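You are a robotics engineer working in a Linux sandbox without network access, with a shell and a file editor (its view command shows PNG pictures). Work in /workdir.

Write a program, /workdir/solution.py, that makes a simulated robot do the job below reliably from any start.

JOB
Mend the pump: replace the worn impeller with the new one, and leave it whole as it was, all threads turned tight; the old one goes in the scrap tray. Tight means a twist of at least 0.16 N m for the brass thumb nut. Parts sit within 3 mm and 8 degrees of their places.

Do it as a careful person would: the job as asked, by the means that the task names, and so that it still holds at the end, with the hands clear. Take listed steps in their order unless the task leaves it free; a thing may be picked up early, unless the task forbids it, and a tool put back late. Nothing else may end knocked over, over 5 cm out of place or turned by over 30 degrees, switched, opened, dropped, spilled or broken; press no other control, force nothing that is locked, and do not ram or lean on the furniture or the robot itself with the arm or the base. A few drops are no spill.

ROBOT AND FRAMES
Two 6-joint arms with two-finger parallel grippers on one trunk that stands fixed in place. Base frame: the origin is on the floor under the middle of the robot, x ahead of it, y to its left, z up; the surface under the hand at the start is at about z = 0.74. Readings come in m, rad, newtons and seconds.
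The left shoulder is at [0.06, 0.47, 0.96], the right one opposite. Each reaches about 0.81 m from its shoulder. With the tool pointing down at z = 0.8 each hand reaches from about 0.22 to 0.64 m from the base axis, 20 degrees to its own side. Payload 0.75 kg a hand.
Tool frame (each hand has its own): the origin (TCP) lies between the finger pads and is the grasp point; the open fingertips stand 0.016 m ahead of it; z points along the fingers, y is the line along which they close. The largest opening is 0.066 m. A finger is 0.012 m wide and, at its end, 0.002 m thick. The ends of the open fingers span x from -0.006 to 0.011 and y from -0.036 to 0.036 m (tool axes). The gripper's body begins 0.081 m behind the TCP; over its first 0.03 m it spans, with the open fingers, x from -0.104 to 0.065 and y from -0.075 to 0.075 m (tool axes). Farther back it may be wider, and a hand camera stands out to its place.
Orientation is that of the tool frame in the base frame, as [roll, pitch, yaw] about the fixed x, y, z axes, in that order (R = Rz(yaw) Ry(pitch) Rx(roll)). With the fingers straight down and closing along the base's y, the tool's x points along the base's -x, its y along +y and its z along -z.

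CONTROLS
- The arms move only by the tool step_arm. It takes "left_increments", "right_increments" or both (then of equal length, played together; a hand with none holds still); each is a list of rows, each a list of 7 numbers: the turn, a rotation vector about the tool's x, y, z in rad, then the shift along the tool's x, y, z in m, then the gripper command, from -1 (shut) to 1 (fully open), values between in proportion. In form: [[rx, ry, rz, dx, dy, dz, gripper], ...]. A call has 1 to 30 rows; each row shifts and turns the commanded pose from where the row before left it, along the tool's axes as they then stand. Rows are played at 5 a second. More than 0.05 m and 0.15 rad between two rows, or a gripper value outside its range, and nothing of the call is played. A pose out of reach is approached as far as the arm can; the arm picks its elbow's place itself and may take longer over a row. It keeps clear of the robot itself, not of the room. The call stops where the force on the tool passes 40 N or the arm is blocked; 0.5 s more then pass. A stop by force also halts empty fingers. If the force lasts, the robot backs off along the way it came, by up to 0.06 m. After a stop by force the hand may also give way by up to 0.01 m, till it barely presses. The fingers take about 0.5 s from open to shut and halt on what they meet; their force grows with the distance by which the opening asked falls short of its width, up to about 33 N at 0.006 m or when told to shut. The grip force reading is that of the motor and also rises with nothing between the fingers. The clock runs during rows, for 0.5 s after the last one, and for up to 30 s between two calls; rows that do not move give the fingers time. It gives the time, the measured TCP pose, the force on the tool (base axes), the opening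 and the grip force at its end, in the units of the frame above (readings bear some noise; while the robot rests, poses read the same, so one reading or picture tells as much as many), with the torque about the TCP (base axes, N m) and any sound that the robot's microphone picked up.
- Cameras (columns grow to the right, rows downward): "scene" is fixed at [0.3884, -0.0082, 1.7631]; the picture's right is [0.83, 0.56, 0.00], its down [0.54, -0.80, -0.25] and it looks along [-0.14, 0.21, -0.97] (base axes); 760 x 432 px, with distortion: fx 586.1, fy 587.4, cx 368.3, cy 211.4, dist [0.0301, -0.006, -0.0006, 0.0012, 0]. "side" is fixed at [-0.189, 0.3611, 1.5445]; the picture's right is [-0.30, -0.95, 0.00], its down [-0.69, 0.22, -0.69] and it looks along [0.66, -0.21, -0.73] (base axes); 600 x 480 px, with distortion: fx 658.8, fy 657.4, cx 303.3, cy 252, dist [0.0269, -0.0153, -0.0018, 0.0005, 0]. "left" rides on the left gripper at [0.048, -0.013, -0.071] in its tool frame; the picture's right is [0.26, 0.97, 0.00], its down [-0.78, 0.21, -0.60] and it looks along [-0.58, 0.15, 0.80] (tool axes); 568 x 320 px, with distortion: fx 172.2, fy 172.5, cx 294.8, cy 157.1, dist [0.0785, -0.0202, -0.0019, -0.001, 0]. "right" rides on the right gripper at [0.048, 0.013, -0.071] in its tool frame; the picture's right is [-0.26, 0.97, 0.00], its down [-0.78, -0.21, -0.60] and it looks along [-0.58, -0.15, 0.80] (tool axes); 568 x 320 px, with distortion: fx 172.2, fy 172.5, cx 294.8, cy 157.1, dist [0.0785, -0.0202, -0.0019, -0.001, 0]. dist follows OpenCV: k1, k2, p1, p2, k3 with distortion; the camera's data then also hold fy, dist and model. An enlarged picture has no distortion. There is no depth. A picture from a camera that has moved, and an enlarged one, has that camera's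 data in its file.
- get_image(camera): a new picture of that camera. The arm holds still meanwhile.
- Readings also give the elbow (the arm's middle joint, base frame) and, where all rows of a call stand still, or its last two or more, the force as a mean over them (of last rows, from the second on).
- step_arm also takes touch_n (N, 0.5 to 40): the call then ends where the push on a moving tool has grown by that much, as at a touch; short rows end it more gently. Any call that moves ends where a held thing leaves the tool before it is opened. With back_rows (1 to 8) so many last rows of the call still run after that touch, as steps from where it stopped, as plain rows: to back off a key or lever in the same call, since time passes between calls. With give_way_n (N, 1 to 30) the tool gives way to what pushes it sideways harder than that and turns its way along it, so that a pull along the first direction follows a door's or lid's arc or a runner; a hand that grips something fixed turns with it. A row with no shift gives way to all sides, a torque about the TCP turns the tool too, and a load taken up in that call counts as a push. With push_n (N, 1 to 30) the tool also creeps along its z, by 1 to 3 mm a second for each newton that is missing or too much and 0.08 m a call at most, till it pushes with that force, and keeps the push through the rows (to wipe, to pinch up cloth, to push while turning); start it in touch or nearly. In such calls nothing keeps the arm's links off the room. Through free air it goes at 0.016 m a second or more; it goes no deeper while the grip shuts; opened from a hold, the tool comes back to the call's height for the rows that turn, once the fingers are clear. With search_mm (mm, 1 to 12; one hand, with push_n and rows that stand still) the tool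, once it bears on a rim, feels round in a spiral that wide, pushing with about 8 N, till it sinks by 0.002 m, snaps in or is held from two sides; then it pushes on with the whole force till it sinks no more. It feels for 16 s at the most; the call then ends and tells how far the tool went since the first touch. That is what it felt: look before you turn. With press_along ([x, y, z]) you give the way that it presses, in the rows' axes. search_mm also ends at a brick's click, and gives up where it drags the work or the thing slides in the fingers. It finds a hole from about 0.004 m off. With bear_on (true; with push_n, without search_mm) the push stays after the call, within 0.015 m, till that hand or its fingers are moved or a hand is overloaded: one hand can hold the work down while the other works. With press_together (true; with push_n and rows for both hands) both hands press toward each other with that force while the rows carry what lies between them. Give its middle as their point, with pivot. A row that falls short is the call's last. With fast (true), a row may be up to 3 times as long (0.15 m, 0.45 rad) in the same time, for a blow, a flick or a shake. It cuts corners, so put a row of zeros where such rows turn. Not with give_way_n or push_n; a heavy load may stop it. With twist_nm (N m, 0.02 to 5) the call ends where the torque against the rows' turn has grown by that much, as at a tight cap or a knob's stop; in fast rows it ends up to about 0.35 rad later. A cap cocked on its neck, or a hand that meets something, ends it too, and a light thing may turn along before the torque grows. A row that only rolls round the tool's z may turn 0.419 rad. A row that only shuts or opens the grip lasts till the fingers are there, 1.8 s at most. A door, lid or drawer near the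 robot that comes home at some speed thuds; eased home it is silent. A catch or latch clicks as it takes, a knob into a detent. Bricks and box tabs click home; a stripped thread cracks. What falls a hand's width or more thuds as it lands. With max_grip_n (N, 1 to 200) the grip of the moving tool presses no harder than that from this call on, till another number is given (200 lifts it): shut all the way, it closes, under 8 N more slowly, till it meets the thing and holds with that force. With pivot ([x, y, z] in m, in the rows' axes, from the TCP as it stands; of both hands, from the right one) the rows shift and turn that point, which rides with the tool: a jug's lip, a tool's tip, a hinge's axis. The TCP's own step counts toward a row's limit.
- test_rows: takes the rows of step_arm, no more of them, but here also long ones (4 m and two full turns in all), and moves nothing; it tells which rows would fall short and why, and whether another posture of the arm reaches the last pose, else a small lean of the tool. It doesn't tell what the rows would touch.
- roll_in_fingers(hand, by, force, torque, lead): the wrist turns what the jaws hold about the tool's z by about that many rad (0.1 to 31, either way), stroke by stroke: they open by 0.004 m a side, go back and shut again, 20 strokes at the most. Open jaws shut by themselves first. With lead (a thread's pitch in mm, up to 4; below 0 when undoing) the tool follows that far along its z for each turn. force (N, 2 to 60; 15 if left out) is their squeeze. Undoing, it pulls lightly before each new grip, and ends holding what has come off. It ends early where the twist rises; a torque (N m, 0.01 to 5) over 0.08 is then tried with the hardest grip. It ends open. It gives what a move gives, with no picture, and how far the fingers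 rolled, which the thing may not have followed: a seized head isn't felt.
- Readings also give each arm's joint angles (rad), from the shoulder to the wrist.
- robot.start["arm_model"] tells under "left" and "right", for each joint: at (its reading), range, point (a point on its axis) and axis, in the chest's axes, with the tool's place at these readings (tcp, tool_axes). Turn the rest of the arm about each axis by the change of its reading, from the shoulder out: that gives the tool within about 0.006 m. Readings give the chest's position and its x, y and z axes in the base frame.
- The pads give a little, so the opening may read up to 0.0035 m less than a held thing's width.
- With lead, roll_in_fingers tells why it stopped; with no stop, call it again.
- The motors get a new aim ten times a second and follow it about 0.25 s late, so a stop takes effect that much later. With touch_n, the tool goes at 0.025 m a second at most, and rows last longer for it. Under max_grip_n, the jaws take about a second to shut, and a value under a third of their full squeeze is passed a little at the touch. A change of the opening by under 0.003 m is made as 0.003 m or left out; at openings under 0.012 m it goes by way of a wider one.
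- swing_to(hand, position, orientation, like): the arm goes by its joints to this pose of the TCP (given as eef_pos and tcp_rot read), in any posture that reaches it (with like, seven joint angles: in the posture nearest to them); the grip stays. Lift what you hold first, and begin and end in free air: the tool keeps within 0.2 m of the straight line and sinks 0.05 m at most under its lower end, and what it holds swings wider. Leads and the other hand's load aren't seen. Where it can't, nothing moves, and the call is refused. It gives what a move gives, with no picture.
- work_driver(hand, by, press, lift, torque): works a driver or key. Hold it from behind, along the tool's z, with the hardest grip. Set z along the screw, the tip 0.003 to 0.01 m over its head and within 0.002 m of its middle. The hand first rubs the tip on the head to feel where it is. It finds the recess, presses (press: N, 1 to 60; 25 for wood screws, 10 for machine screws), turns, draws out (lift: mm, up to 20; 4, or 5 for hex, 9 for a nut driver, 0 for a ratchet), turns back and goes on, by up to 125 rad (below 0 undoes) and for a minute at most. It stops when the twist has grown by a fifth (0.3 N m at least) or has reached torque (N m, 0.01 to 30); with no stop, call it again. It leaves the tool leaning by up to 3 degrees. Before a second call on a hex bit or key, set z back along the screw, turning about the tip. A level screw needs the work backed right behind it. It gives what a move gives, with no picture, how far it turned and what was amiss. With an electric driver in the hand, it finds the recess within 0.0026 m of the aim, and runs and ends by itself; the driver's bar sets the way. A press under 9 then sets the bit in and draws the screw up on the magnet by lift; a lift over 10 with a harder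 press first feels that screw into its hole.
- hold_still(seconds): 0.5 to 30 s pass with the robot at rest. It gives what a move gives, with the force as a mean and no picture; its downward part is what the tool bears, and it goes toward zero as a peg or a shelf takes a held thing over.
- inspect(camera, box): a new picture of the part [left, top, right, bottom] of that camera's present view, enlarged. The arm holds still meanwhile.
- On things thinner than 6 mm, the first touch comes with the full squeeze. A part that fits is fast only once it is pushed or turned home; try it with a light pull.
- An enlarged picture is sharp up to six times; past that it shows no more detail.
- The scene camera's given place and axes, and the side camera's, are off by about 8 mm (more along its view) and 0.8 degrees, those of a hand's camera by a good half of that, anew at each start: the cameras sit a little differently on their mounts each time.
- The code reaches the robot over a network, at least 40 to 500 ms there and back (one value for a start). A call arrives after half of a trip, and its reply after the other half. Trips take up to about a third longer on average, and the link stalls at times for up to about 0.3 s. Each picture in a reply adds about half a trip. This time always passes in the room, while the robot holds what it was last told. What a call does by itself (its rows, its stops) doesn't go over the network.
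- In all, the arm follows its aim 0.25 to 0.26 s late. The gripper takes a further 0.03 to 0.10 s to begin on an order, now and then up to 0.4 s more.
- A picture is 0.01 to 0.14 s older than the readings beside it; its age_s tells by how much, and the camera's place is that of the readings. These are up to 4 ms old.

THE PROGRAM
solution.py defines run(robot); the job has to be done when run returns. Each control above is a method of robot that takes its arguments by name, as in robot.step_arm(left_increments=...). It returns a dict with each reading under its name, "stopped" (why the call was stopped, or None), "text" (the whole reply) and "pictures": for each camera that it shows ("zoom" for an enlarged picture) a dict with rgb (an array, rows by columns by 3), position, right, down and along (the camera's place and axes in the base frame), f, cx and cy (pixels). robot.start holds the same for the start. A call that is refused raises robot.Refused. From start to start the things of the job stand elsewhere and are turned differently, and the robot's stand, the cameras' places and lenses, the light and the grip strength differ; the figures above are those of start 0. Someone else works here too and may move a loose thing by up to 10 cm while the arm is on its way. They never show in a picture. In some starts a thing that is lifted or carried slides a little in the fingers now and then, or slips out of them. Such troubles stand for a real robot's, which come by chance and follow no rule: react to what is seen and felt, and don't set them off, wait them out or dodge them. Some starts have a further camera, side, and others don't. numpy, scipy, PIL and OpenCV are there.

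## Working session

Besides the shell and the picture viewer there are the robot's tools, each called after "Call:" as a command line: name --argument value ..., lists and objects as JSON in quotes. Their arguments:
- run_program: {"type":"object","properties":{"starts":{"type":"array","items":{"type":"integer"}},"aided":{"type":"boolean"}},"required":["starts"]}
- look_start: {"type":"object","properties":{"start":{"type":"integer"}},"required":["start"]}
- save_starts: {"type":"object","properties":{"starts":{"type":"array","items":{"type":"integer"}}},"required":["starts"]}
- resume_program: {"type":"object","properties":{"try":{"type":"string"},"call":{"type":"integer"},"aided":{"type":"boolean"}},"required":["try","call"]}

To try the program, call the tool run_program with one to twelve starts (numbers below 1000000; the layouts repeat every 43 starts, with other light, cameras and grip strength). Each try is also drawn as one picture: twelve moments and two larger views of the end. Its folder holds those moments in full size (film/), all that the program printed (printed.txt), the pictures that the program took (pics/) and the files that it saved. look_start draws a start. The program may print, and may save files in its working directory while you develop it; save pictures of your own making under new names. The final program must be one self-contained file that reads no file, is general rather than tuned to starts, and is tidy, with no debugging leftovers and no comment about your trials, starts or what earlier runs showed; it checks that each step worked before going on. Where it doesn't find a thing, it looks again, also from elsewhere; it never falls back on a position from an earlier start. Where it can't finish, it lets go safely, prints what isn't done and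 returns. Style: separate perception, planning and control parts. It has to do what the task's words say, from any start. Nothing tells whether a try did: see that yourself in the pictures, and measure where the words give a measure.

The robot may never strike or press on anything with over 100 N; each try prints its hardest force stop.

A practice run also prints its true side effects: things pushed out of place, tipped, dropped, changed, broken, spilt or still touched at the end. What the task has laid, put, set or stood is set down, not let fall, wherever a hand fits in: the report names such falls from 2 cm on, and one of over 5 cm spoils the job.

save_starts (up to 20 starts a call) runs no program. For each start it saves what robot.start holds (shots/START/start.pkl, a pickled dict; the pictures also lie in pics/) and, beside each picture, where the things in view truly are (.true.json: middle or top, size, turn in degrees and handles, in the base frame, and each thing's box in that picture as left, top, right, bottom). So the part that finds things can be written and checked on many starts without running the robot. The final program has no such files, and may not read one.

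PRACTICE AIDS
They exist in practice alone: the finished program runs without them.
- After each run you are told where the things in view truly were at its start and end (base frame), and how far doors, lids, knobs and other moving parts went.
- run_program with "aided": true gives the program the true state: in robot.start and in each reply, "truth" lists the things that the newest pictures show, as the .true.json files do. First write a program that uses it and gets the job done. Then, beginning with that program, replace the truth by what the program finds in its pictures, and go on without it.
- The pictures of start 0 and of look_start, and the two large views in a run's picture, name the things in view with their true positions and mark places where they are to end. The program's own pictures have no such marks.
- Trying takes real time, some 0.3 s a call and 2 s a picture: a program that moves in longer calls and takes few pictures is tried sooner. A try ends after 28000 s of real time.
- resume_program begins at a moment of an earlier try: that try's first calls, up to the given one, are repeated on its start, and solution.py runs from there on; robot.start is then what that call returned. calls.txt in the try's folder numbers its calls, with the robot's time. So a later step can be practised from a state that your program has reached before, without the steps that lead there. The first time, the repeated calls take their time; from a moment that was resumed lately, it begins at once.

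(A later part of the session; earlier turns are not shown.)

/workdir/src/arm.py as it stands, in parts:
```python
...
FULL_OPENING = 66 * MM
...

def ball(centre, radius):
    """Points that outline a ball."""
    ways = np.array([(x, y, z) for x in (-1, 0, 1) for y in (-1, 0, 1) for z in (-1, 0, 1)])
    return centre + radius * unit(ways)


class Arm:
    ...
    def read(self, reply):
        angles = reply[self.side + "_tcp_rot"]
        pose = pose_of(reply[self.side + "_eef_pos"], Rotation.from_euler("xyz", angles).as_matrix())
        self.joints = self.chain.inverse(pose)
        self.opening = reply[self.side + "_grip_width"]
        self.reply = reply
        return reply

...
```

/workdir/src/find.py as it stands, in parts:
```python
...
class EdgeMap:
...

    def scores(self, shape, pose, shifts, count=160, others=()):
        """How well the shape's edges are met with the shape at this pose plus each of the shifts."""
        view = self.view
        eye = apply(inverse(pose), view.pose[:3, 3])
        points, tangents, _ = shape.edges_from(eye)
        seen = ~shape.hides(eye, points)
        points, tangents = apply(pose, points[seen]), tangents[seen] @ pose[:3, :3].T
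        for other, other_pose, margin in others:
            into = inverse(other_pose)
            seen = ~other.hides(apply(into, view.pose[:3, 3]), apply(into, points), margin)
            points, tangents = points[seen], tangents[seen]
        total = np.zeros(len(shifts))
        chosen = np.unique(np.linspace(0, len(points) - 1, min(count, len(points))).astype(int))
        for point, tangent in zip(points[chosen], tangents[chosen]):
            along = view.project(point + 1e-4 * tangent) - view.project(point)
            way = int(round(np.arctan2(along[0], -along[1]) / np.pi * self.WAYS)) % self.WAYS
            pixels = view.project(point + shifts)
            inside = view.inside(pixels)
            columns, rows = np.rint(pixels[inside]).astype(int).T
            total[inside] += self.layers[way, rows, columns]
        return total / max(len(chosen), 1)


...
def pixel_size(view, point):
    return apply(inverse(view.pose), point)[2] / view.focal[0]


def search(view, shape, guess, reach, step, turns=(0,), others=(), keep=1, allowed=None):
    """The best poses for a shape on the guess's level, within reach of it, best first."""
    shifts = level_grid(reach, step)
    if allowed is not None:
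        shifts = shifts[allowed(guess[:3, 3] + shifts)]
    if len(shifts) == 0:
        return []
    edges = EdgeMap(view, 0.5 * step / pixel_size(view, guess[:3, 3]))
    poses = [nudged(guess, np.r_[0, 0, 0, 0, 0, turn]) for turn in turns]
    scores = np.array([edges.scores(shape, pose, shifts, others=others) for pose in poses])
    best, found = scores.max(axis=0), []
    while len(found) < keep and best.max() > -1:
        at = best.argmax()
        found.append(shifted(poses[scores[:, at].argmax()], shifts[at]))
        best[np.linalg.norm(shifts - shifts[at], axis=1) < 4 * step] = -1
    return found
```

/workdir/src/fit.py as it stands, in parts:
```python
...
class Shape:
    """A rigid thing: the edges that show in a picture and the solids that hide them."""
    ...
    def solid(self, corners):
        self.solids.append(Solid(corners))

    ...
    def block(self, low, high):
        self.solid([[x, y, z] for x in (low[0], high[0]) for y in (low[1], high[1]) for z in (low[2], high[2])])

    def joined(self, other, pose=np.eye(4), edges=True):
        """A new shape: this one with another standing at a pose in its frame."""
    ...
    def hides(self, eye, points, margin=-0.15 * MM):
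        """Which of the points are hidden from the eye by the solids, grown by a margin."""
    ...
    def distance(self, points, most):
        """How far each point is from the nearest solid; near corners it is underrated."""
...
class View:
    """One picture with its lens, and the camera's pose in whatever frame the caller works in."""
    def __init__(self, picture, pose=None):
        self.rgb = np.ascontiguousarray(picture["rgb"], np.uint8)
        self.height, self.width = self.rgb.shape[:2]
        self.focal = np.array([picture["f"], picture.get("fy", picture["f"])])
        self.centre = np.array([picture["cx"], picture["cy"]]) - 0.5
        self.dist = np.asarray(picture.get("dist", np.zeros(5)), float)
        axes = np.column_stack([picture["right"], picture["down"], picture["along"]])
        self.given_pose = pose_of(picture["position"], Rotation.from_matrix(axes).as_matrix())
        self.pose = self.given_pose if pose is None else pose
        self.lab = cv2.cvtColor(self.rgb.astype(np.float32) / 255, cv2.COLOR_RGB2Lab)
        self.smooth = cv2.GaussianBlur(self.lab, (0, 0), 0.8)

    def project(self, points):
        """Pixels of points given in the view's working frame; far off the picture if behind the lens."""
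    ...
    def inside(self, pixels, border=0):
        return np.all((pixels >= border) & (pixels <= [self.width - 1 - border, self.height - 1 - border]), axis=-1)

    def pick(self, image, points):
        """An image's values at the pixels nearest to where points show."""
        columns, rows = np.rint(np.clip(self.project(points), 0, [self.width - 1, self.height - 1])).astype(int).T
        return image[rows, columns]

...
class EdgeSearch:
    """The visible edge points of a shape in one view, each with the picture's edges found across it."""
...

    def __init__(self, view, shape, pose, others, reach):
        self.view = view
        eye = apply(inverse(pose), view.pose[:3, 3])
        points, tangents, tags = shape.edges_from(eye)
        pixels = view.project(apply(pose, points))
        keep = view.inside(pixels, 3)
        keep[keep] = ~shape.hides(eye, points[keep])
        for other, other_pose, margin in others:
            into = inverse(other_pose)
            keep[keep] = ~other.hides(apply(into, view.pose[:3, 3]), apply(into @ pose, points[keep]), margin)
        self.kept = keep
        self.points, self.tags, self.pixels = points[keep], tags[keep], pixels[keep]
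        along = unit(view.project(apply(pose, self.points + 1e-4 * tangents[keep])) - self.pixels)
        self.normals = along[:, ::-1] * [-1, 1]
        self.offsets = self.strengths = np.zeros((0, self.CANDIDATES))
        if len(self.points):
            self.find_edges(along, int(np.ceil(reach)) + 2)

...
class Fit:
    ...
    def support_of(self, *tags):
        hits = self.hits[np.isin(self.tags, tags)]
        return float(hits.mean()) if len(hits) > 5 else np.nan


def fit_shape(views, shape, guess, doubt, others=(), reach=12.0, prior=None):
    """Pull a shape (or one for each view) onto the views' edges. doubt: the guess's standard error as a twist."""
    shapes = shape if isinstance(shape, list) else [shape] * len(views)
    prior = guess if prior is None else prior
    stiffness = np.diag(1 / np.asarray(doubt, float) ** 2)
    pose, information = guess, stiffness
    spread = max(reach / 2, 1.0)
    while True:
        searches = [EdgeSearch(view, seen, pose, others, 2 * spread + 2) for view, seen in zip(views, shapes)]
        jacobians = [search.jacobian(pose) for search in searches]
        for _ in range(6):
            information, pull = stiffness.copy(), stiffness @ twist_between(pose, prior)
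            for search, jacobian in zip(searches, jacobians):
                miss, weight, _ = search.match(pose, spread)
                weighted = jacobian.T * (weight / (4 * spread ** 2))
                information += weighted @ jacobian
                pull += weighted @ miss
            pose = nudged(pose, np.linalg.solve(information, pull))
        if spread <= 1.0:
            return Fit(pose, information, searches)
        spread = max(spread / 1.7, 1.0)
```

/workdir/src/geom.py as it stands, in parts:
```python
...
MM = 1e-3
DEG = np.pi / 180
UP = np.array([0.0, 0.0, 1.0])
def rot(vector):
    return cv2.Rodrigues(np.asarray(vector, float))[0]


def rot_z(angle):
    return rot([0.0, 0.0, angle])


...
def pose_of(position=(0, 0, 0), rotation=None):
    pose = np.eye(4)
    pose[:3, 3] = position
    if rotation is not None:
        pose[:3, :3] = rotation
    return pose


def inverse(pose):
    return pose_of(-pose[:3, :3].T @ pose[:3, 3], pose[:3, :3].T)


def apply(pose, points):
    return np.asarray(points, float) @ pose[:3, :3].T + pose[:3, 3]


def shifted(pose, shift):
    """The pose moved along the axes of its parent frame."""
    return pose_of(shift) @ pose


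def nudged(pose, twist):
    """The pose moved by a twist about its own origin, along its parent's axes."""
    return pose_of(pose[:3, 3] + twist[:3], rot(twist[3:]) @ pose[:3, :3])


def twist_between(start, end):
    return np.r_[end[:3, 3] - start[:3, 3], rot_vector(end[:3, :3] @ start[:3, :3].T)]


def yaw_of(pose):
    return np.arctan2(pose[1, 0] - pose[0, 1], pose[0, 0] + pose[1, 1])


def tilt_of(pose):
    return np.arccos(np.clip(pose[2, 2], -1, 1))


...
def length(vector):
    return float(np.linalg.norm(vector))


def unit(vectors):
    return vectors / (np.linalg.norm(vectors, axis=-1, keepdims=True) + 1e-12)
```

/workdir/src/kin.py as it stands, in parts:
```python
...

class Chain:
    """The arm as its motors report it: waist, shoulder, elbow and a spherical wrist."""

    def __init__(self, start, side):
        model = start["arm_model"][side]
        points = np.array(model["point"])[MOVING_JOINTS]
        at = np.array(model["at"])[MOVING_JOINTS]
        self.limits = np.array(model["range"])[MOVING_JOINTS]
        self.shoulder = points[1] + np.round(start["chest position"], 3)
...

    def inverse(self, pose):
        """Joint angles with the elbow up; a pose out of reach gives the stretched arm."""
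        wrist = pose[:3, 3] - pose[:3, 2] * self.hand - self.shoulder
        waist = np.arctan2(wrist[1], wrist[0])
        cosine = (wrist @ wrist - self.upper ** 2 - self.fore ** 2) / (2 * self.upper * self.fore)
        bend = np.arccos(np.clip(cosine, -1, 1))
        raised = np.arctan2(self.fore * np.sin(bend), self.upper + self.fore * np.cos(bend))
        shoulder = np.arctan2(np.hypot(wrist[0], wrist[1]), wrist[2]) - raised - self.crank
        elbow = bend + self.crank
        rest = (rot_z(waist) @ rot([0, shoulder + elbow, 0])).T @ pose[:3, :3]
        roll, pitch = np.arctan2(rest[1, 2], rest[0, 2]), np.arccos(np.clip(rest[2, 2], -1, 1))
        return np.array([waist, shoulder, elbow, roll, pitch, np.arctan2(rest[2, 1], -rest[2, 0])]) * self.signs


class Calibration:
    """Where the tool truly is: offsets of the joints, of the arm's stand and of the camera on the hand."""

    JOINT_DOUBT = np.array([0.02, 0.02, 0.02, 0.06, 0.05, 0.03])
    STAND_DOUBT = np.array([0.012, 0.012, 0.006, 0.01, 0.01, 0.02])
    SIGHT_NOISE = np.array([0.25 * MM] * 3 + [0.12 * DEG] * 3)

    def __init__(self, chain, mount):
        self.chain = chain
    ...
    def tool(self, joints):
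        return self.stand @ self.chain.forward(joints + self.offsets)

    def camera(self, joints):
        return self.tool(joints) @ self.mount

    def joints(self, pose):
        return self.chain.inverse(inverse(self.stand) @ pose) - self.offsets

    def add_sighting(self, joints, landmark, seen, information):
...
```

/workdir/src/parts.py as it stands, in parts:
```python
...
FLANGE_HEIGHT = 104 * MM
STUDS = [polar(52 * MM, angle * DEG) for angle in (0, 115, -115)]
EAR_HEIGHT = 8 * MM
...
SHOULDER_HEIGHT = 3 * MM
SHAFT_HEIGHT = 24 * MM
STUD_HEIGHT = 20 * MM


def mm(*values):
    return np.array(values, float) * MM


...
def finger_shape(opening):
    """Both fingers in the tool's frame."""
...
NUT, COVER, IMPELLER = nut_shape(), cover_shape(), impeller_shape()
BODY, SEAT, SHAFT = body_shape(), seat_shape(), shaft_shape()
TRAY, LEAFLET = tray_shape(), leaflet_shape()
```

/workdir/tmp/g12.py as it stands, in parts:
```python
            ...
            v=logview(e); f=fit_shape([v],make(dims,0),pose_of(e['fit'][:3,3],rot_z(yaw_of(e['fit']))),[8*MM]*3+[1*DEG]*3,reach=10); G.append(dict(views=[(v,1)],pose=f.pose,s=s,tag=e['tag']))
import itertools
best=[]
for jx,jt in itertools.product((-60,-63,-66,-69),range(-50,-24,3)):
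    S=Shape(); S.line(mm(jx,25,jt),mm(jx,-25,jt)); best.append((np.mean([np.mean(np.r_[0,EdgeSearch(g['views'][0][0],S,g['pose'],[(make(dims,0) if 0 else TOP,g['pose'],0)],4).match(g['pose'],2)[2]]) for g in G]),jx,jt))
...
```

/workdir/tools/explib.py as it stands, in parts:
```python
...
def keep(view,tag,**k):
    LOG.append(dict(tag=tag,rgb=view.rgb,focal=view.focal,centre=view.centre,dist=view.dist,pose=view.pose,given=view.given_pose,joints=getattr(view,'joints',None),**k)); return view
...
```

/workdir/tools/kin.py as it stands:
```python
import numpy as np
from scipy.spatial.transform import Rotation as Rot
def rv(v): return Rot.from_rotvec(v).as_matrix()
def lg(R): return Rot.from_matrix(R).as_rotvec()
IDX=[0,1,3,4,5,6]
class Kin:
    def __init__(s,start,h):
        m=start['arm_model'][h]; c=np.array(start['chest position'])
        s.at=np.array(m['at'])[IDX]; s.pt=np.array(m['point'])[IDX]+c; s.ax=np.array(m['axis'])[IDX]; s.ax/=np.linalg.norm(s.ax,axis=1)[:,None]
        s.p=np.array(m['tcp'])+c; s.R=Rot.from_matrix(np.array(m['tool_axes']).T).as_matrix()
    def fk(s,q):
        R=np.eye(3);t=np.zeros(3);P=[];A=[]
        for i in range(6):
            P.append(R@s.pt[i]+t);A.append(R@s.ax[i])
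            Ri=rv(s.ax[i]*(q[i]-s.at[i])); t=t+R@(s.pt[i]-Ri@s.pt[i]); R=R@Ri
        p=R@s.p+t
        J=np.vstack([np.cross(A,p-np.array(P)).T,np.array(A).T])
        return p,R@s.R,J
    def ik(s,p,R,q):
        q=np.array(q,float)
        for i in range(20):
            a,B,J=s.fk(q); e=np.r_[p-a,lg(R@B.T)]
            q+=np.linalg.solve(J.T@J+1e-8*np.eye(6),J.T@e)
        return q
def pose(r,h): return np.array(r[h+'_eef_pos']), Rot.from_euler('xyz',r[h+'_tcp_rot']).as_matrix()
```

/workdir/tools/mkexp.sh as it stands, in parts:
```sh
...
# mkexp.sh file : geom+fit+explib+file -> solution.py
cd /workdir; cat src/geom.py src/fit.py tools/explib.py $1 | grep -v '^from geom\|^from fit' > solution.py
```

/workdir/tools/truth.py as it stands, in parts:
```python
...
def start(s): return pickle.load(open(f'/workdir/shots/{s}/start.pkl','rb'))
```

```bash
cd /workdir; python - <<'E'
s=open('src/kin.py').read()
i=s.index('    def inverse(self, pose):'); j=s.index('class Calibration')
s=s[:i]+'''    def inverse(self, poses):
        """Joint angles with the elbow up, for one pose or many; a pose out of reach gives the stretched arm."""
        x, y, z = np.moveaxis(poses[..., :3, 3] - poses[..., :3, 2] * self.hand - self.shoulder, -1, 0)
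        cosine = (x * x + y * y + z * z - self.upper ** 2 - self.fore ** 2) / (2 * self.upper * self.fore)
        waist, bend = np.arctan2(y, x), np.arccos(np.clip(cosine, -1, 1))
        raised = np.arctan2(self.fore * np.sin(bend), self.upper + self.fore * np.cos(bend))
        shoulder, elbow = np.arctan2(np.hypot(x, y), z) - raised - self.crank, bend + self.crank
        forearm = Rotation.from_euler("ZY", np.c_[waist.ravel(), (shoulder + elbow).ravel()]).inv().as_matrix()
        rest = forearm.reshape(poses[..., :3, :3].shape) @ poses[..., :3, :3]
        roll, spin = np.arctan2(rest[..., 1, 2], rest[..., 0, 2]), np.arctan2(rest[..., 2, 1], -rest[..., 2, 0])
        pitch = np.arccos(np.clip(rest[..., 2, 2], -1, 1))
        return np.stack([waist, shoulder, elbow, roll, pitch, spin], axis=-1) * self.signs

    def stretch(self, joints):
        """The distance from the shoulder to the wrist."""
        bend = joints[..., 2] - self.crank
        return np.sqrt(self.upper ** 2 + self.fore ** 2 + 2 * self.upper * self.fore * np.cos(bend))


'''+s[j:]
s=s.replace('''    def joints(self, pose):
        return self.chain.inverse(inverse(self.stand) @ pose) - self.offsets
''','''    def joints(self, poses):
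        return self.chain.inverse(inverse(self.stand) @ poses) - self.offsets

    def line(self, start, end, step=0.02):
        """Joint positions that carry the tool along a straight line."""
        twist = twist_between(start, end)
        count = int(np.ceil(max(length(twist[:3]) / step, length(twist[3:]) / 0.12, 1)))
        return [self.joints(nudged(start, twist * (k + 1) / count)) for k in range(count)]
''')
s=s.replace('''class Chain:''','''def sweep(start, end):
    """Joint positions on the straight way in joint space."""
    change = np.abs(end - start)
    count = int(np.ceil(max(change @ [18, 18, 16, 8, 8, 2.8], change.sum() / 0.13, 2)))
    return np.linspace(start, end, count + 1)[1:]


class Chain:''')
open('src/kin.py','w').write(s)

s=open('src/geom.py').read()
s=s.replace('''def nudged(pose, twist):''','''def raised(pose, height):
    return shifted(pose, UP * height)


def turned(pose, angle):
    """The pose turned about its own z."""
    return pose @ pose_of(rotation=rot_z(angle))


def nudged(pose, twist):''')
s=s.replace('''def tilt_of(pose):''','''def upright(pose):
    return pose_of(pose[:3, 3], rot_z(yaw_of(pose)))


def tilt_of(pose):''')
s+='''

def ball(centre, radius):
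    """Points that outline a ball."""
    return centre + radius * unit(np.array(list(itertools.product((-1, 0, 1), repeat=3))))
'''
s='import itertools\n\n'+s
open('src/geom.py','w').write(s)

s=open('src/fit.py').read()
s=s.replace('''        self.pose = self.given_pose if pose is None else pose
''','''        self.pose = self.given_pose if pose is None else pose
        self.blinds = []
''')
s=s.replace('''    def pick(self, image, points):''','''    def shows(self, points):
        """Which points lie in the picture and not behind one of its blinds: (shape, pose, margin)."""
        shown = self.inside(self.project(points), 3)
        for shape, pose, margin in self.blinds:
            into = inverse(pose)
            shown[shown] = ~shape.hides(apply(into, self.pose[:3, 3]), apply(into, points[shown]), margin)
        return shown

    def pick(self, image, points):''')
s=s.replace("def __init__(self, view, shape, pose, others, reach):","def __init__(self, view, shape, pose, reach):")
s=s.replace('''        keep = view.inside(pixels, 3)
        keep[keep] = ~shape.hides(eye, points[keep])
        for other, other_pose, margin in others:
            into = inverse(other_pose)
            keep[keep] = ~other.hides(apply(into, view.pose[:3, 3]), apply(into @ pose, points[keep]), margin)
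        self.kept = keep
''','''        keep = view.shows(apply(pose, points))
        keep[keep] = ~shape.hides(eye, points[keep])
''')
s=s.replace("def fit_shape(views, shape, guess, doubt, others=(), reach=12.0, prior=None):","def fit_shape(views, shape, guess, doubt, reach):")
s=s.replace("    prior = guess if prior is None else prior\n","")
s=s.replace("EdgeSearch(view, seen, pose, others, 2 * spread + 2)","EdgeSearch(view, seen, pose, 2 * spread + 2)")
s=s.replace("twist_between(pose, prior)","twist_between(pose, guess)")
open('src/fit.py','w').write(s)

s=open('src/find.py').read()
s=s.replace("def scores(self, shape, pose, shifts, count=160, others=()):","def scores(self, shape, pose, shifts, near, count=160):")
s=s.replace('''        for other, other_pose, margin in others:
            into = inverse(other_pose)
            seen = ~other.hides(apply(into, view.pose[:3, 3]), apply(into, points), margin)
            points, tangents = points[seen], tangents[seen]
''','''        if near:
            seen = view.shows(points)
            points, tangents = points[seen], tangents[seen]
''')
s=s.replace("turns=(0,), others=(), keep=1","turns=(0,), keep=1").replace("edges.scores(shape, pose, shifts, others=others)","edges.scores(shape, pose, shifts, near=reach < 0.05)")
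s=s.replace("< 4 * step] = -1","< 25 * MM] = -1")
open('src/find.py','w').write(s)
E
cat > src/world.py <<'E'
from find import *

# ---------------------------------------------------------------------------
# Perception: what is known of the scene. The world frame is the base frame,
# moved by a little so that the pump stands where it was first seen.
# ---------------------------------------------------------------------------

TABLE_LEVEL = 0.74


class Thing:
    """Something loose. ways: how many turns about its z leave it the same. pose is None while it isn't known."""

    def __init__(self, name, shape, ways):
        self.name, self.shape, self.ways = name, shape, ways
        self.corners = np.vstack([solid.corners for solid in shape.solids])
        self.radius = np.linalg.norm(self.corners[:, :2], axis=1).max()
        self.height = self.corners[:, 2].max()
        self.pose = None

    def outline(self, pose, margin):
        """Points that a picture has to hold to show the thing."""
        return apply(pose, ball(UP * self.height / 2, np.hypot(self.radius, self.height / 2) + margin))


class Part(Thing):
    """A part of the pump. Its seat and the top of the peg that it slides onto are given in the pump's frame."""

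    def __init__(self, name, shape, ways, grip_level, grip_width, seat, peg_top):
        super().__init__(name, shape, ways)
        self.grip_level, self.grip_width = grip_level, grip_width
        self.opening = grip_width + 11 * MM
        self.seat, self.peg_top = seat, peg_top


class World:
    def __init__(self, pump):
        self.pump = pump
        self.table = raised(pump, -FLANGE_HEIGHT)
        self.shaft = np.eye(4)
        self.nuts = [Part(f"nut {number}", NUT, 24, 22 * MM, 21.6 * MM, pose_of(stud + UP * EAR_HEIGHT), STUD_HEIGHT)
                     for number, stud in enumerate(STUDS, 1)]
        self.cover = Part("cover", COVER, 1, 40 * MM, 31.5 * MM, np.eye(4), STUD_HEIGHT)
        self.worn, self.new = [Part(f"{state} impeller", IMPELLER, 4, 17 * MM, 17.6 * MM,
                                    pose_of(UP * SHOULDER_HEIGHT), SHAFT_HEIGHT) for state in ("worn", "new")]
        self.tray, self.leaflet = Thing("scrap tray", TRAY, 2), Thing("leaflet", LEAFLET, 1)
        self.things = self.nuts + [self.cover, self.worn, self.new, self.tray, self.leaflet]
        for part in self.nuts + [self.cover, self.worn]:
            part.pose = pump @ part.seat
        self.cells = self.room = None

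    def on_pump(self, thing):
        if thing.pose is None:
            return False
        place = apply(inverse(self.pump), thing.pose[:3, 3])
        return length(place[:2]) < 65 * MM and place[2] > -10 * MM

    def solids(self, *without):
        """All that stands on the table, as one shape in the world frame."""
        solids = Shape()
        for shape, pose in ((BODY, self.pump), (SEAT, self.pump), (SHAFT, self.pump @ self.shaft)):
            solids = solids.joined(shape, pose, edges=False)
        for thing in self.things:
            if thing.pose is not None and thing not in without:
                solids = solids.joined(thing.shape, thing.pose, edges=False)
        return solids

    def landmark(self, *without):
        """The pump as it now looks, in its own frame."""
        landmark = BODY.joined(SEAT).joined(SHAFT, self.shaft)
        for thing in self.things:
            if self.on_pump(thing) and thing not in without:
                landmark = landmark.joined(thing.shape, inverse(self.pump) @ thing.pose, thing.shape is not IMPELLER)
        return landmark
E
cat > src/see.py <<'E'
from world import *

# ---------------------------------------------------------------------------
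# Perception: cameras, and what is found and measured with them. A camera is
# anything whose look(points) gives a view that is enlarged to these points.
# ---------------------------------------------------------------------------

LEVEL_DOUBT = np.array([3 * MM] * 3 + [0.5 * DEG] * 2 + [5 * DEG])
HELD_DOUBT = np.array([2 * MM] * 3 + [4 * DEG] * 3)
PUMP_DOUBT = np.array([1.5 * MM] * 3 + [0.4 * DEG] * 3)
GOOD_SUPPORT = 0.45


def take_view(robot, camera, lens, points=None):
    """A new picture; with points, enlarged to the part of the lens's view that holds them."""
    if points is None:
        reply = robot.get_image(camera=camera)
    else:
        size = np.array([lens.width, lens.height])
        pixels = np.clip(lens.project(points), 0, size)
        low, high = pixels.min(axis=0), pixels.max(axis=0)
        span = size * np.clip(((high - low) / size).max(), 1 / 6, 1)
        corner = np.clip((low + high - span) / 2, 0, size - span)
        reply = robot.inspect(camera=camera, box=[int(edge) for edge in np.r_[corner, corner + span]])
    return View(next(iter(reply["pictures"].values())), lens.pose)


class FixedCamera:
    def __init__(self, robot, name):
        self.robot, self.name = robot, name
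        self.lens = View(robot.start["pictures"][name])
        self.correction = np.eye(4)

    def look(self, points=None):
        self.lens.pose = self.correction @ self.lens.given_pose
        view = take_view(self.robot, self.name, self.lens, points)
        view.pose = self.correction @ view.given_pose
        return view


def fit_near(view, shape, guess, doubt, reach=0.0, turns=(0,)):
    """A shape's fit, after a search within reach of the guess; None where the picture doesn't bear it out."""
    step = max(reach / 12, 1.5 * MM)
    if reach > 0:
        guess = search(view, shape, guess, reach, step, turns)[0]
    pixels = np.clip(1.7 * step / pixel_size(view, guess[:3, 3]), 6, 20)
    fit = fit_shape([view], shape, guess, doubt, pixels)
    return fit if fit.support > GOOD_SUPPORT and fit.count > 40 else None


def fit_thing(view, thing, guess, doubt, reach=0.0, any_turn=False):
    """As fit_near. An impeller's vanes repeat twice as often as its square bore, which therefore decides."""
    span = 45 * DEG if thing.shape is IMPELLER else 2 * np.pi / thing.ways
    turns = np.arange(-span / 2, span / 2, 6 * DEG) if any_turn and thing.shape is not NUT else (0,)
    fit = fit_near(view, thing.shape, guess, doubt, reach, turns)
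    if fit and thing.shape is IMPELLER and any_turn:
        other = fit_near(view, IMPELLER, turned(fit.pose, 45 * DEG), doubt)
        if other and other.support_of("bore") > fit.support_of("bore"):
            return other
    return fit


def find_pump(camera, around, reach):
    """Where a fixed camera sees the assembled pump, or None."""
    pump = World(around).landmark()
    for guess in search(camera.look(), pump, around, reach, 8 * MM, np.arange(-90, 91, 15) * DEG, keep=3):
        view = camera.look(ball(guess[:3, 3] - UP * 0.02, 0.11))
        fit = fit_near(view, pump, guess, [8 * MM] * 3 + [1 * DEG] * 2 + [3 * DEG], 0.012, np.arange(-12, 13, 3) * DEG)
        if fit and fit.support > 0.55:
            return fit.pose
    return None


def measure(camera, world, thing, guess, reach=0.0, any_turn=False):
    """The pose of a thing that stands upright near the guess, or None."""
    view = camera.look(thing.outline(guess, reach + 8 * MM))
    view.blinds.append((world.solids(thing), np.eye(4), 0))
    fit = fit_thing(view, thing, guess, LEVEL_DOUBT, reach, any_turn)
    return fit and upright(fit.pose)


def measure_pump(camera, world, *without):
    """The pump's pose as this camera sees it from where it is now, or None."""
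    view = camera.look(ball(world.pump[:3, 3], 0.07))
    view.blinds += [(thing.shape, thing.pose, 1.5 * MM) for thing in without if thing.pose is not None]
    fit = fit_near(view, world.landmark(*without), world.pump, PUMP_DOUBT)
    return fit and fit.pose


def measure_shaft(camera, world):
    """How the bare shaft stands in the pump's frame, or None."""
    pump = measure_pump(camera, world)
    if pump is None:
        return None
    view = camera.look(ball(pump[:3, 3] + UP * SHAFT_HEIGHT / 2, 0.02))
    doubt = [0.5 * MM] * 3 + [0.3 * DEG] * 2 + [5 * DEG]
    fits = [fit_near(view, SHAFT, turned(pump, turn), doubt) for turn in np.arange(-45, 45, 10) * DEG]
    fit = max(filter(None, fits), key=lambda fit: fit.support, default=None)
    return fit and pose_of(rotation=rot_z(yaw_of(inverse(pump) @ fit.pose)))


def measure_hold(arm, world):
    """The pose, in the tool's frame, of the part that the arm holds, or None."""
    view = arm.look(arm.load.outline(arm.pose @ arm.hold, 8 * MM))
    view.blinds = view.blinds[:1] + [(world.solids(), np.eye(4), -2 * MM)]
    fit = fit_thing(view, arm.load, view.tool @ arm.hold, HELD_DOUBT)
    return fit and inverse(view.tool) @ fit.pose


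def seek(camera, world, thing, around, reach):
    """Search a camera's whole view for a thing on the table and check each candidate in an enlarged one."""
    view, solids = camera.look(), world.solids(thing)
    view.blinds.append((solids, np.eye(4), 0))

    def allowed(places):
        middles = places + UP * thing.height / 2
        if thing is world.tray:
            return view.pick(view.smooth, middles)[:, 1] > 15
        return view.shows(middles) & (solids.distance(middles, 0.01) > 0.008)

    span = 45 * DEG if thing.shape is IMPELLER else 2 * np.pi / thing.ways
    step = np.clip(thing.radius / 10, 3 * MM, 12 * MM)
    turns = np.arange(0, span, np.clip(2 * step / thing.radius, 4 * DEG, 23 * DEG))
    for guess in search(view, thing.shape, pose_of([*around[:2], TABLE_LEVEL]), reach, step, turns, 4, allowed):
        pose = measure(camera, world, thing, guess, 3 * step, any_turn=True)
        if pose is not None:
            return pose
    return None


def map_table(view, centre):
    """Cells of the table's plane, and for each how far the bare table reaches around it."""
    cell = 4 * MM
    steps = np.arange(-110, 111) * cell
    cells = centre + np.stack(np.meshgrid(steps, steps, [0]), axis=-1).reshape(-1, 3)
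    shades = np.log(cv2.GaussianBlur(view.rgb.astype(np.float32), (0, 0), 1.2) + 4)
    shades = view.pick(shades, cells).reshape(len(steps), len(steps), 3)
    tint = shades - shades.mean(axis=2, keepdims=True)
    contrast = cv2.morphologyEx(shades.mean(axis=2), cv2.MORPH_GRADIENT, np.ones((3, 3)))
    plain = (contrast < 0.09) & view.shows(cells).reshape(contrast.shape)
    beside_pump = np.abs(np.hypot(*np.meshgrid(steps, steps)) - 0.135) < 0.025
    plain &= np.linalg.norm(tint - np.median(tint[beside_pump & plain], axis=0), axis=2) < 0.07
    plain = cv2.morphologyEx(plain.astype(np.uint8), cv2.MORPH_OPEN, np.ones((3, 3)))
    patches = cv2.connectedComponents(plain, connectivity=4)[1]
    shares = np.bincount(patches[beside_pump & (plain > 0)])
    bare = np.isin(patches, np.flatnonzero(shares > 0.1 * shares.sum())).astype(np.uint8)
    room = (cv2.distanceTransform(np.pad(bare, 1), cv2.DIST_L2, 5)[1:-1, 1:-1] + 2 * bare) * cell
    return cells.reshape(tint.shape)[::4, ::4].reshape(-1, 3), room[::4, ::4].ravel()
E
```

```text
(no output)
```

```bash
cd /workdir; python - <<'E'
s=open('src/world.py').read()
s=s.replace('''        self.height = self.corners[:, 2].max()
        self.pose = None
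''','''        self.height = self.corners[:, 2].max()
        self.repeat = {NUT: 0.0, IMPELLER: 45 * DEG}.get(shape, 2 * np.pi / ways)
        self.pose = None

    def turns(self, step, reach=np.pi):
        """Turns to try in a search on a grid this fine, up to where the thing looks the same again."""
        reach = min(reach, self.repeat / 2)
        return np.linspace(-reach, reach, 2 * int(np.ceil(reach / np.clip(2 * step / self.radius, 1 * DEG, 12 * DEG))) + 1)
''')
open('src/world.py','w').write(s)

s=open('src/see.py').read()
i=s.index('def fit_near('); j=s.index('def find_pump')
s=s[:i]+'''def search_step(reach):
    return max(reach / 12, 1.5 * MM)


def fit_near(view, shape, guess, doubt, reach=0.0, turns=(0,)):
    """A shape's fit, after a search within reach of the guess; None where the picture doesn't bear it out."""
    if reach > 0:
        guess = search(view, shape, guess, reach, search_step(reach), turns)[0]
    pixels = np.clip(1.7 * search_step(reach) / pixel_size(view, guess[:3, 3]), 6, 20)
    fit = fit_shape([view], shape, guess, doubt, pixels)
    return fit if fit.support > GOOD_SUPPORT and fit.count > 40 else None


'''+s[j:]
i=s.index('def measure(camera'); j=s.index('def measure_pump')
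s=s[:i]+'''def measure(camera, world, thing, guess, reach=0.0, turn=0.0):
    """The pose of a thing that stands upright within reach of the guess and turned by so much at most, or None."""
    view = camera.look(thing.outline(guess, reach + 8 * MM))
    view.blinds.append((world.solids(thing), np.eye(4), 0))
    fit = fit_near(view, thing.shape, guess, LEVEL_DOUBT, reach, thing.turns(search_step(reach), turn))
    if fit and thing.shape is IMPELLER and turn > thing.repeat / 2:
        # The vanes repeat twice as often as the square bore does.
        other = fit_near(view, IMPELLER, turned(fit.pose, thing.repeat), LEVEL_DOUBT)
        if other and other.support_of("bore") > fit.support_of("bore"):
            fit = other
    return fit and upright(fit.pose)


'''+s[j:]
s=s.replace("fit = fit_thing(view, arm.load, view.tool @ arm.hold, HELD_DOUBT)","fit = fit_near(view, arm.load.shape, view.tool @ arm.hold, HELD_DOUBT)")
i=s.index('    def allowed(places)'); j=s.index('def map_table')
s=s[:i]+'''    def allowed(places):
        middles = places + UP * thing.height / 2
        if thing is world.tray:
            return view.pick(view.smooth, middles)[:, 1] > 15
        return (view.shows(middles) | (thing is world.leaflet)) & (solids.distance(middles, 0.01) > 0.008)

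    step = np.clip(thing.radius / 12, 3 * MM, 12 * MM)
    start = pose_of([*around[:2], TABLE_LEVEL])
    for guess in search(view, thing.shape, start, reach, step, thing.turns(step), 4, allowed):
        pose = measure(camera, world, thing, guess, 3 * step, np.pi if isinstance(thing, Part) else 8 * DEG)
        if pose is not None:
            return pose
    return None


'''+s[j:]
open('src/see.py','w').write(s)
E
cat > src/plan.py <<'E'
from see import *
from kin import *

# ---------------------------------------------------------------------------
# Planning: grasps, parking spots, strokes and routes. A part is gripped with
# the pads parallel to its axis; the hand may lean to reach farther.
# ---------------------------------------------------------------------------

LEANS = np.arange(-30, 51, 5) * DEG
YAWS = np.arange(24) * 15 * DEG
LEAN_COST = (LEANS[:, None] / (25 * DEG)) ** 2
RELAY_COST = 4.0
FARTHEST = 0.585

Carry = namedtuple("Carry", "cost arm grasp spot")
Stroke = namedtuple("Stroke", "cost arm lean low high")


def tool_axes(lean, yaw):
    """Fingers down, then leaning toward the heading yaw, with the camera's side underneath."""
    return rot_z(yaw) @ rot([0, -lean, 0]) @ np.diag([-1.0, 1.0, -1.0])


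def grasp_of(part, lean, yaw):
    """The tool's pose in the part's frame, with the part's axis through the middle of the fingertips."""
    fingertip = mm(3.6, 0, 15.8 - 4.7 * abs(np.tan(lean)))
    return pose_of(UP * part.grip_level, tool_axes(lean, yaw)) @ pose_of(-fingertip)


@cache
def grasps_of(part):
    return np.array([[grasp_of(part, lean, yaw) for yaw in YAWS] for lean in LEANS])


@cache
def hand_points(opening):
    """Points on the hand in the tool's frame, and the extra room that each one needs."""
    fingers = finger_shape(opening).solids
    blades = [np.linspace(finger.corners[:4], finger.corners[4:], 10).reshape(-1, 3) for finger in fingers[::2]]
    knuckles = [finger.corners for finger in fingers[1::2]]
    boxes = [mm(*itertools.product(*sides)) for sides in (
        ((-35, 0, 35), (-75, -45, -15, 15, 45, 75), (-81, -111)), ((-113, -85, -60), (-23, 23), (-90, -140)),
        ((38, 66), (-28, 0, 28), (-62, -90)), ((-35, 35), (-35, 35), (-150, -190, -230)))]
    groups = [np.vstack(group) for group in (blades, knuckles, boxes)]
    return np.vstack(groups), np.repeat(mm(0, 4, 10), [len(group) for group in groups])


def strain(arm, tools):
    """How hard each pose of the tool is for the arm; infinite where it can't be held well."""
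    joints = arm.calibration.joints(tools)
    stretch = arm.chain.stretch(joints)
    room = np.minimum(joints - arm.chain.limits[:, 0], arm.chain.limits[:, 1] - joints).min(axis=-1)
    cost = (np.maximum(stretch - 0.5, 0) / 0.05) ** 2 + (np.maximum(stretch - 0.55, 0) / 0.015) ** 2
    return np.where((stretch < FARTHEST) & (room > 0.1) & (joints[..., 4] > 0.3), cost, np.inf), joints


def by_turn(first, second):
    """For each turn of a part, the sums of the costs of its grasps before and after that turn."""
    return first + np.stack([np.roll(second, -turn, axis=-1) for turn in range(len(YAWS))], axis=-3)


class Planner:
    def __init__(self, world, arms):
        self.world, self.arms = world, arms
        self.kept_free = []

    def obstacles(self, arm, *without):
        obstacles, platform = self.world.solids(*without), Shape()
        obstacles.block((-1, -1, 0), (1.5, 1, TABLE_LEVEL))
        platform.block((-0.3, -0.65, 0), (0.18, 0.65, 0.835))
        return obstacles.joined(platform, arm.calibration.stand)

    @staticmethod
    def clearance(obstacles, tools, opening, most, load=np.zeros((0, 3))):
        points, extra = hand_points(opening)
        points, extra = np.vstack([points, load]), np.r_[extra, np.zeros(len(load))]
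        placed = points @ tools[:, :3, :3].swapaxes(1, 2) + tools[:, None, :3, 3]
        distance = obstacles.distance(placed.reshape(-1, 3), most + extra.max()).reshape(len(tools), -1)
        return np.minimum((distance - extra).min(axis=1), most)

    def costs(self, arm, tools, part, obstacles=None, spare_spin=True):
        """The cost of gripping a part at these poses of the tool; without obstacles, a lower bound of it."""
        cost, joints = strain(arm, tools)
        if spare_spin:
            cost = np.where(np.abs(joints[..., 5]) < 2.7, cost + (joints[..., 5] / 3) ** 4, np.inf)
        possible = np.isfinite(cost)
        if obstacles is not None and possible.any():
            gap = self.clearance(obstacles, tools[possible], part.opening, 12 * MM)
            cost[possible] += np.where(gap > 1.5 * MM, ((12 * MM - gap) / (8 * MM)) ** 2, np.inf)
        return cost

    def spots(self, part):
        """Poses on the bare table where the part has room, and what each costs."""
        world = self.world
        room = np.minimum(world.room, world.solids(part).distance(world.cells + UP * 3 * MM, 0.2)) - part.radius
        for other, place in self.kept_free:
            if other is not part:
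                room = np.minimum(room, np.linalg.norm(world.cells - place, axis=1) - other.radius - part.radius)
        away = np.linalg.norm(world.cells - world.table[:3, 3], axis=1)
        chosen = (room > 8 * MM) & (away < 0.34)
        cost = (np.maximum(55 * MM - room, 0) / (20 * MM)) ** 2 + (away / 0.25) ** 2
        return np.array([pose_of(cell) for cell in world.cells[chosen]]).reshape(-1, 4, 4), cost[chosen]

    def carry(self, part, goal, park=False):
        """The first leg of a part's way to its goal: straight there (spot is None) or to a spot on the table."""
        grasps, takes, gives, direct = grasps_of(part), {}, {}, []
        obstacles = {arm: self.obstacles(arm, part) for arm in self.arms}
        for arm in self.arms:
            takes[arm] = self.costs(arm, part.pose @ grasps, part, obstacles[arm]) + LEAN_COST
            ends = self.costs(arm, goal @ grasps, part, obstacles[arm])
            gives[arm] = np.tile(ends.reshape(len(LEANS), part.ways, -1).min(axis=1), part.ways)
            total = takes[arm] + gives[arm]
            direct.append(Carry(total.min(), arm, grasps.reshape(-1, 4, 4)[total.argmin()], None))
        best = Carry(np.inf, None, None, None) if park else min(direct, key=lambda carry: carry.cost)
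        if best.cost < RELAY_COST + 2:
            return best

        def relay(spot, cost, obstacles):
            there = {arm: self.costs(arm, spot @ grasps, part, obstacles.get(arm)) for arm in self.arms}
            onward = np.min([by_turn(gives[arm] + LEAN_COST, there[arm]).min(axis=(1, 2)) for arm in self.arms], axis=0)
            totals = np.array([by_turn(takes[arm], there[arm]) + onward[:, None, None] for arm in self.arms])
            arm, turn, lean, yaw = np.unravel_index(totals.argmin(), totals.shape)
            return Carry(totals.min() / 2 + cost + RELAY_COST, self.arms[arm], grasps[lean, yaw], turned(spot, YAWS[turn]))

        options = sorted(((relay(spot, cost, {}).cost, cost, spot) for spot, cost in zip(*self.spots(part))),
                         key=lambda option: option[0])
        for bound, cost, spot in options[:60]:
            if bound < best.cost - 0.2:
                best = min(best, relay(spot, cost, obstacles), key=lambda carry: carry.cost)
        return best if np.isfinite(best.cost) else None

    def landing(self, arm, poses, extra=0.0):
        """Of these poses for the held part, the one that the arm reaches best, or None."""
        tools, obstacles = np.asarray(poses) @ inverse(arm.hold), self.obstacles(arm)
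        costs = self.costs(arm, tools, arm.load) + extra
        shortlist = np.argsort(costs)[:400]
        costs = self.costs(arm, tools[shortlist], arm.load, obstacles) + (extra + np.zeros(len(tools)))[shortlist]
        return poses[shortlist[costs.argmin()]] if np.isfinite(costs.min()) else None

    def any_spot(self, arm):
        """A pose on the table for the held part, or None."""
        spots, costs = self.spots(arm.load)
        poses = [turned(spot, yaw) for spot in spots for yaw in YAWS[::2]]
        return self.landing(arm, poses, np.repeat(costs, len(YAWS[::2]))) if poses else None

    def stroke(self, nut):
        """The arm, lean and range of headings that turn a nut best; a stroke is a whole number of its flats."""
        tools, strokes = pose_of(apply(self.world.pump, nut.seat[:3, 3])) @ grasps_of(nut), []
        for arm in self.arms:
            costs = self.costs(arm, tools, nut, self.obstacles(arm, nut), spare_spin=False) + LEAN_COST
            spins = arm.calibration.joints(tools)[..., 5]
            for lean, first, steps in itertools.product(np.flatnonzero(LEANS >= 0), range(len(YAWS)), range(6, 22, 3)):
                window = (first + np.arange(steps + 1)) % len(YAWS)
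                if np.abs(np.diff(spins[lean, window])).max() < 1:
                    strokes.append(Stroke(costs[lean, window].max() + len(YAWS) / steps, arm, LEANS[lean],
                                          YAWS[first], YAWS[first] + steps * YAWS[1]))
        best = min(strokes, key=lambda stroke: stroke.cost)
        return best if np.isfinite(best.cost) else None

    def outlooks(self, arm, target, distances, count, room):
        """Poses from which the hand's camera sees a place: the easiest first, then as unlike as can be."""
        tools = np.array([pose_of(target, tool_axes(lean, yaw)) @ pose_of([0.3 * distance, 0, -distance])
                          for distance in distances for lean in np.arange(0, 46, 9) * DEG for yaw in YAWS])
        costs, joints = strain(arm, tools)
        away = np.linalg.norm(tools[:, :3, 3] - target, axis=1)
        costs += (joints[:, 5] / 2.2) ** 4 + (1 + tools[:, 2, 2]) * 8 + (away - away.min()) / 0.03
        costs[self.clearance(self.obstacles(arm), tools, FULL_OPENING, room) < room] = np.inf
        if not np.isfinite(costs.min()):
            return []
        chosen = [costs.argmin()]
        while len(chosen) < count:
            gaps = np.linalg.norm((joints[:, None] - joints[chosen]) * [3, 3, 2, 2, 2, 1], axis=2).min(axis=1)
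            chosen.append(np.argmax(gaps * (gaps > 0) - 0.15 * costs))
        return list(tools[chosen])

    def route(self, arm, goal, room):
        """Joint positions that rise, sweep over and come down, as low as leaves this much room; or None."""
        start, joints, obstacles = arm.pose, arm.calibration.joints, self.obstacles(arm)
        load = np.zeros((0, 3)) if arm.load is None else apply(arm.hold, arm.load.corners[::3])
        opening = round(max(arm.opening, arm.asked_opening), 3)
        for arch in (0, 0.15, 0.3, 0.5):
            for level in np.arange(min(start[2, 3], goal[2, 3]), 1.12, 0.015):
                up, over = [raised(pose, max(level - pose[2, 3], 0)) for pose in (start, goal)]
                if max(arm.chain.stretch(joints(pose)) for pose in (up, over)) > FARTHEST + 0.012:
                    break
                way = np.vstack([joints(up), sweep(joints(up), joints(over))])
                way += np.outer(np.sin(np.linspace(0, np.pi, len(way))), [0, -arch, 0, 0, arch, 0])
                tools = np.array([arm.calibration.tool(place) for place in way])
                if self.clearance(obstacles, tools, opening, room, load).min() >= room:
                    rise = arm.calibration.line(start, up) + [way[0]] if up[2, 3] > start[2, 3] else []
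                    fall = [way[-1]] * 2 + arm.calibration.line(over, goal) if over[2, 3] > goal[2, 3] else []
                    return rise + list(way) + fall
        return None
E
python - <<'E'
s=open('/workdir/src/geom.py').read()
s=s.replace('import itertools\n','import itertools\nfrom collections import namedtuple\nfrom functools import cache\n')
open('/workdir/src/geom.py','w').write(s)
s=open('/workdir/src/parts.py').read()
s=s.replace('STUD_HEIGHT = 20 * MM\n','STUD_HEIGHT = 20 * MM\nFULL_OPENING = 66 * MM\n')
open('/workdir/src/parts.py','w').write(s)
E
python --version
```

```text
Python 3.13.15
```

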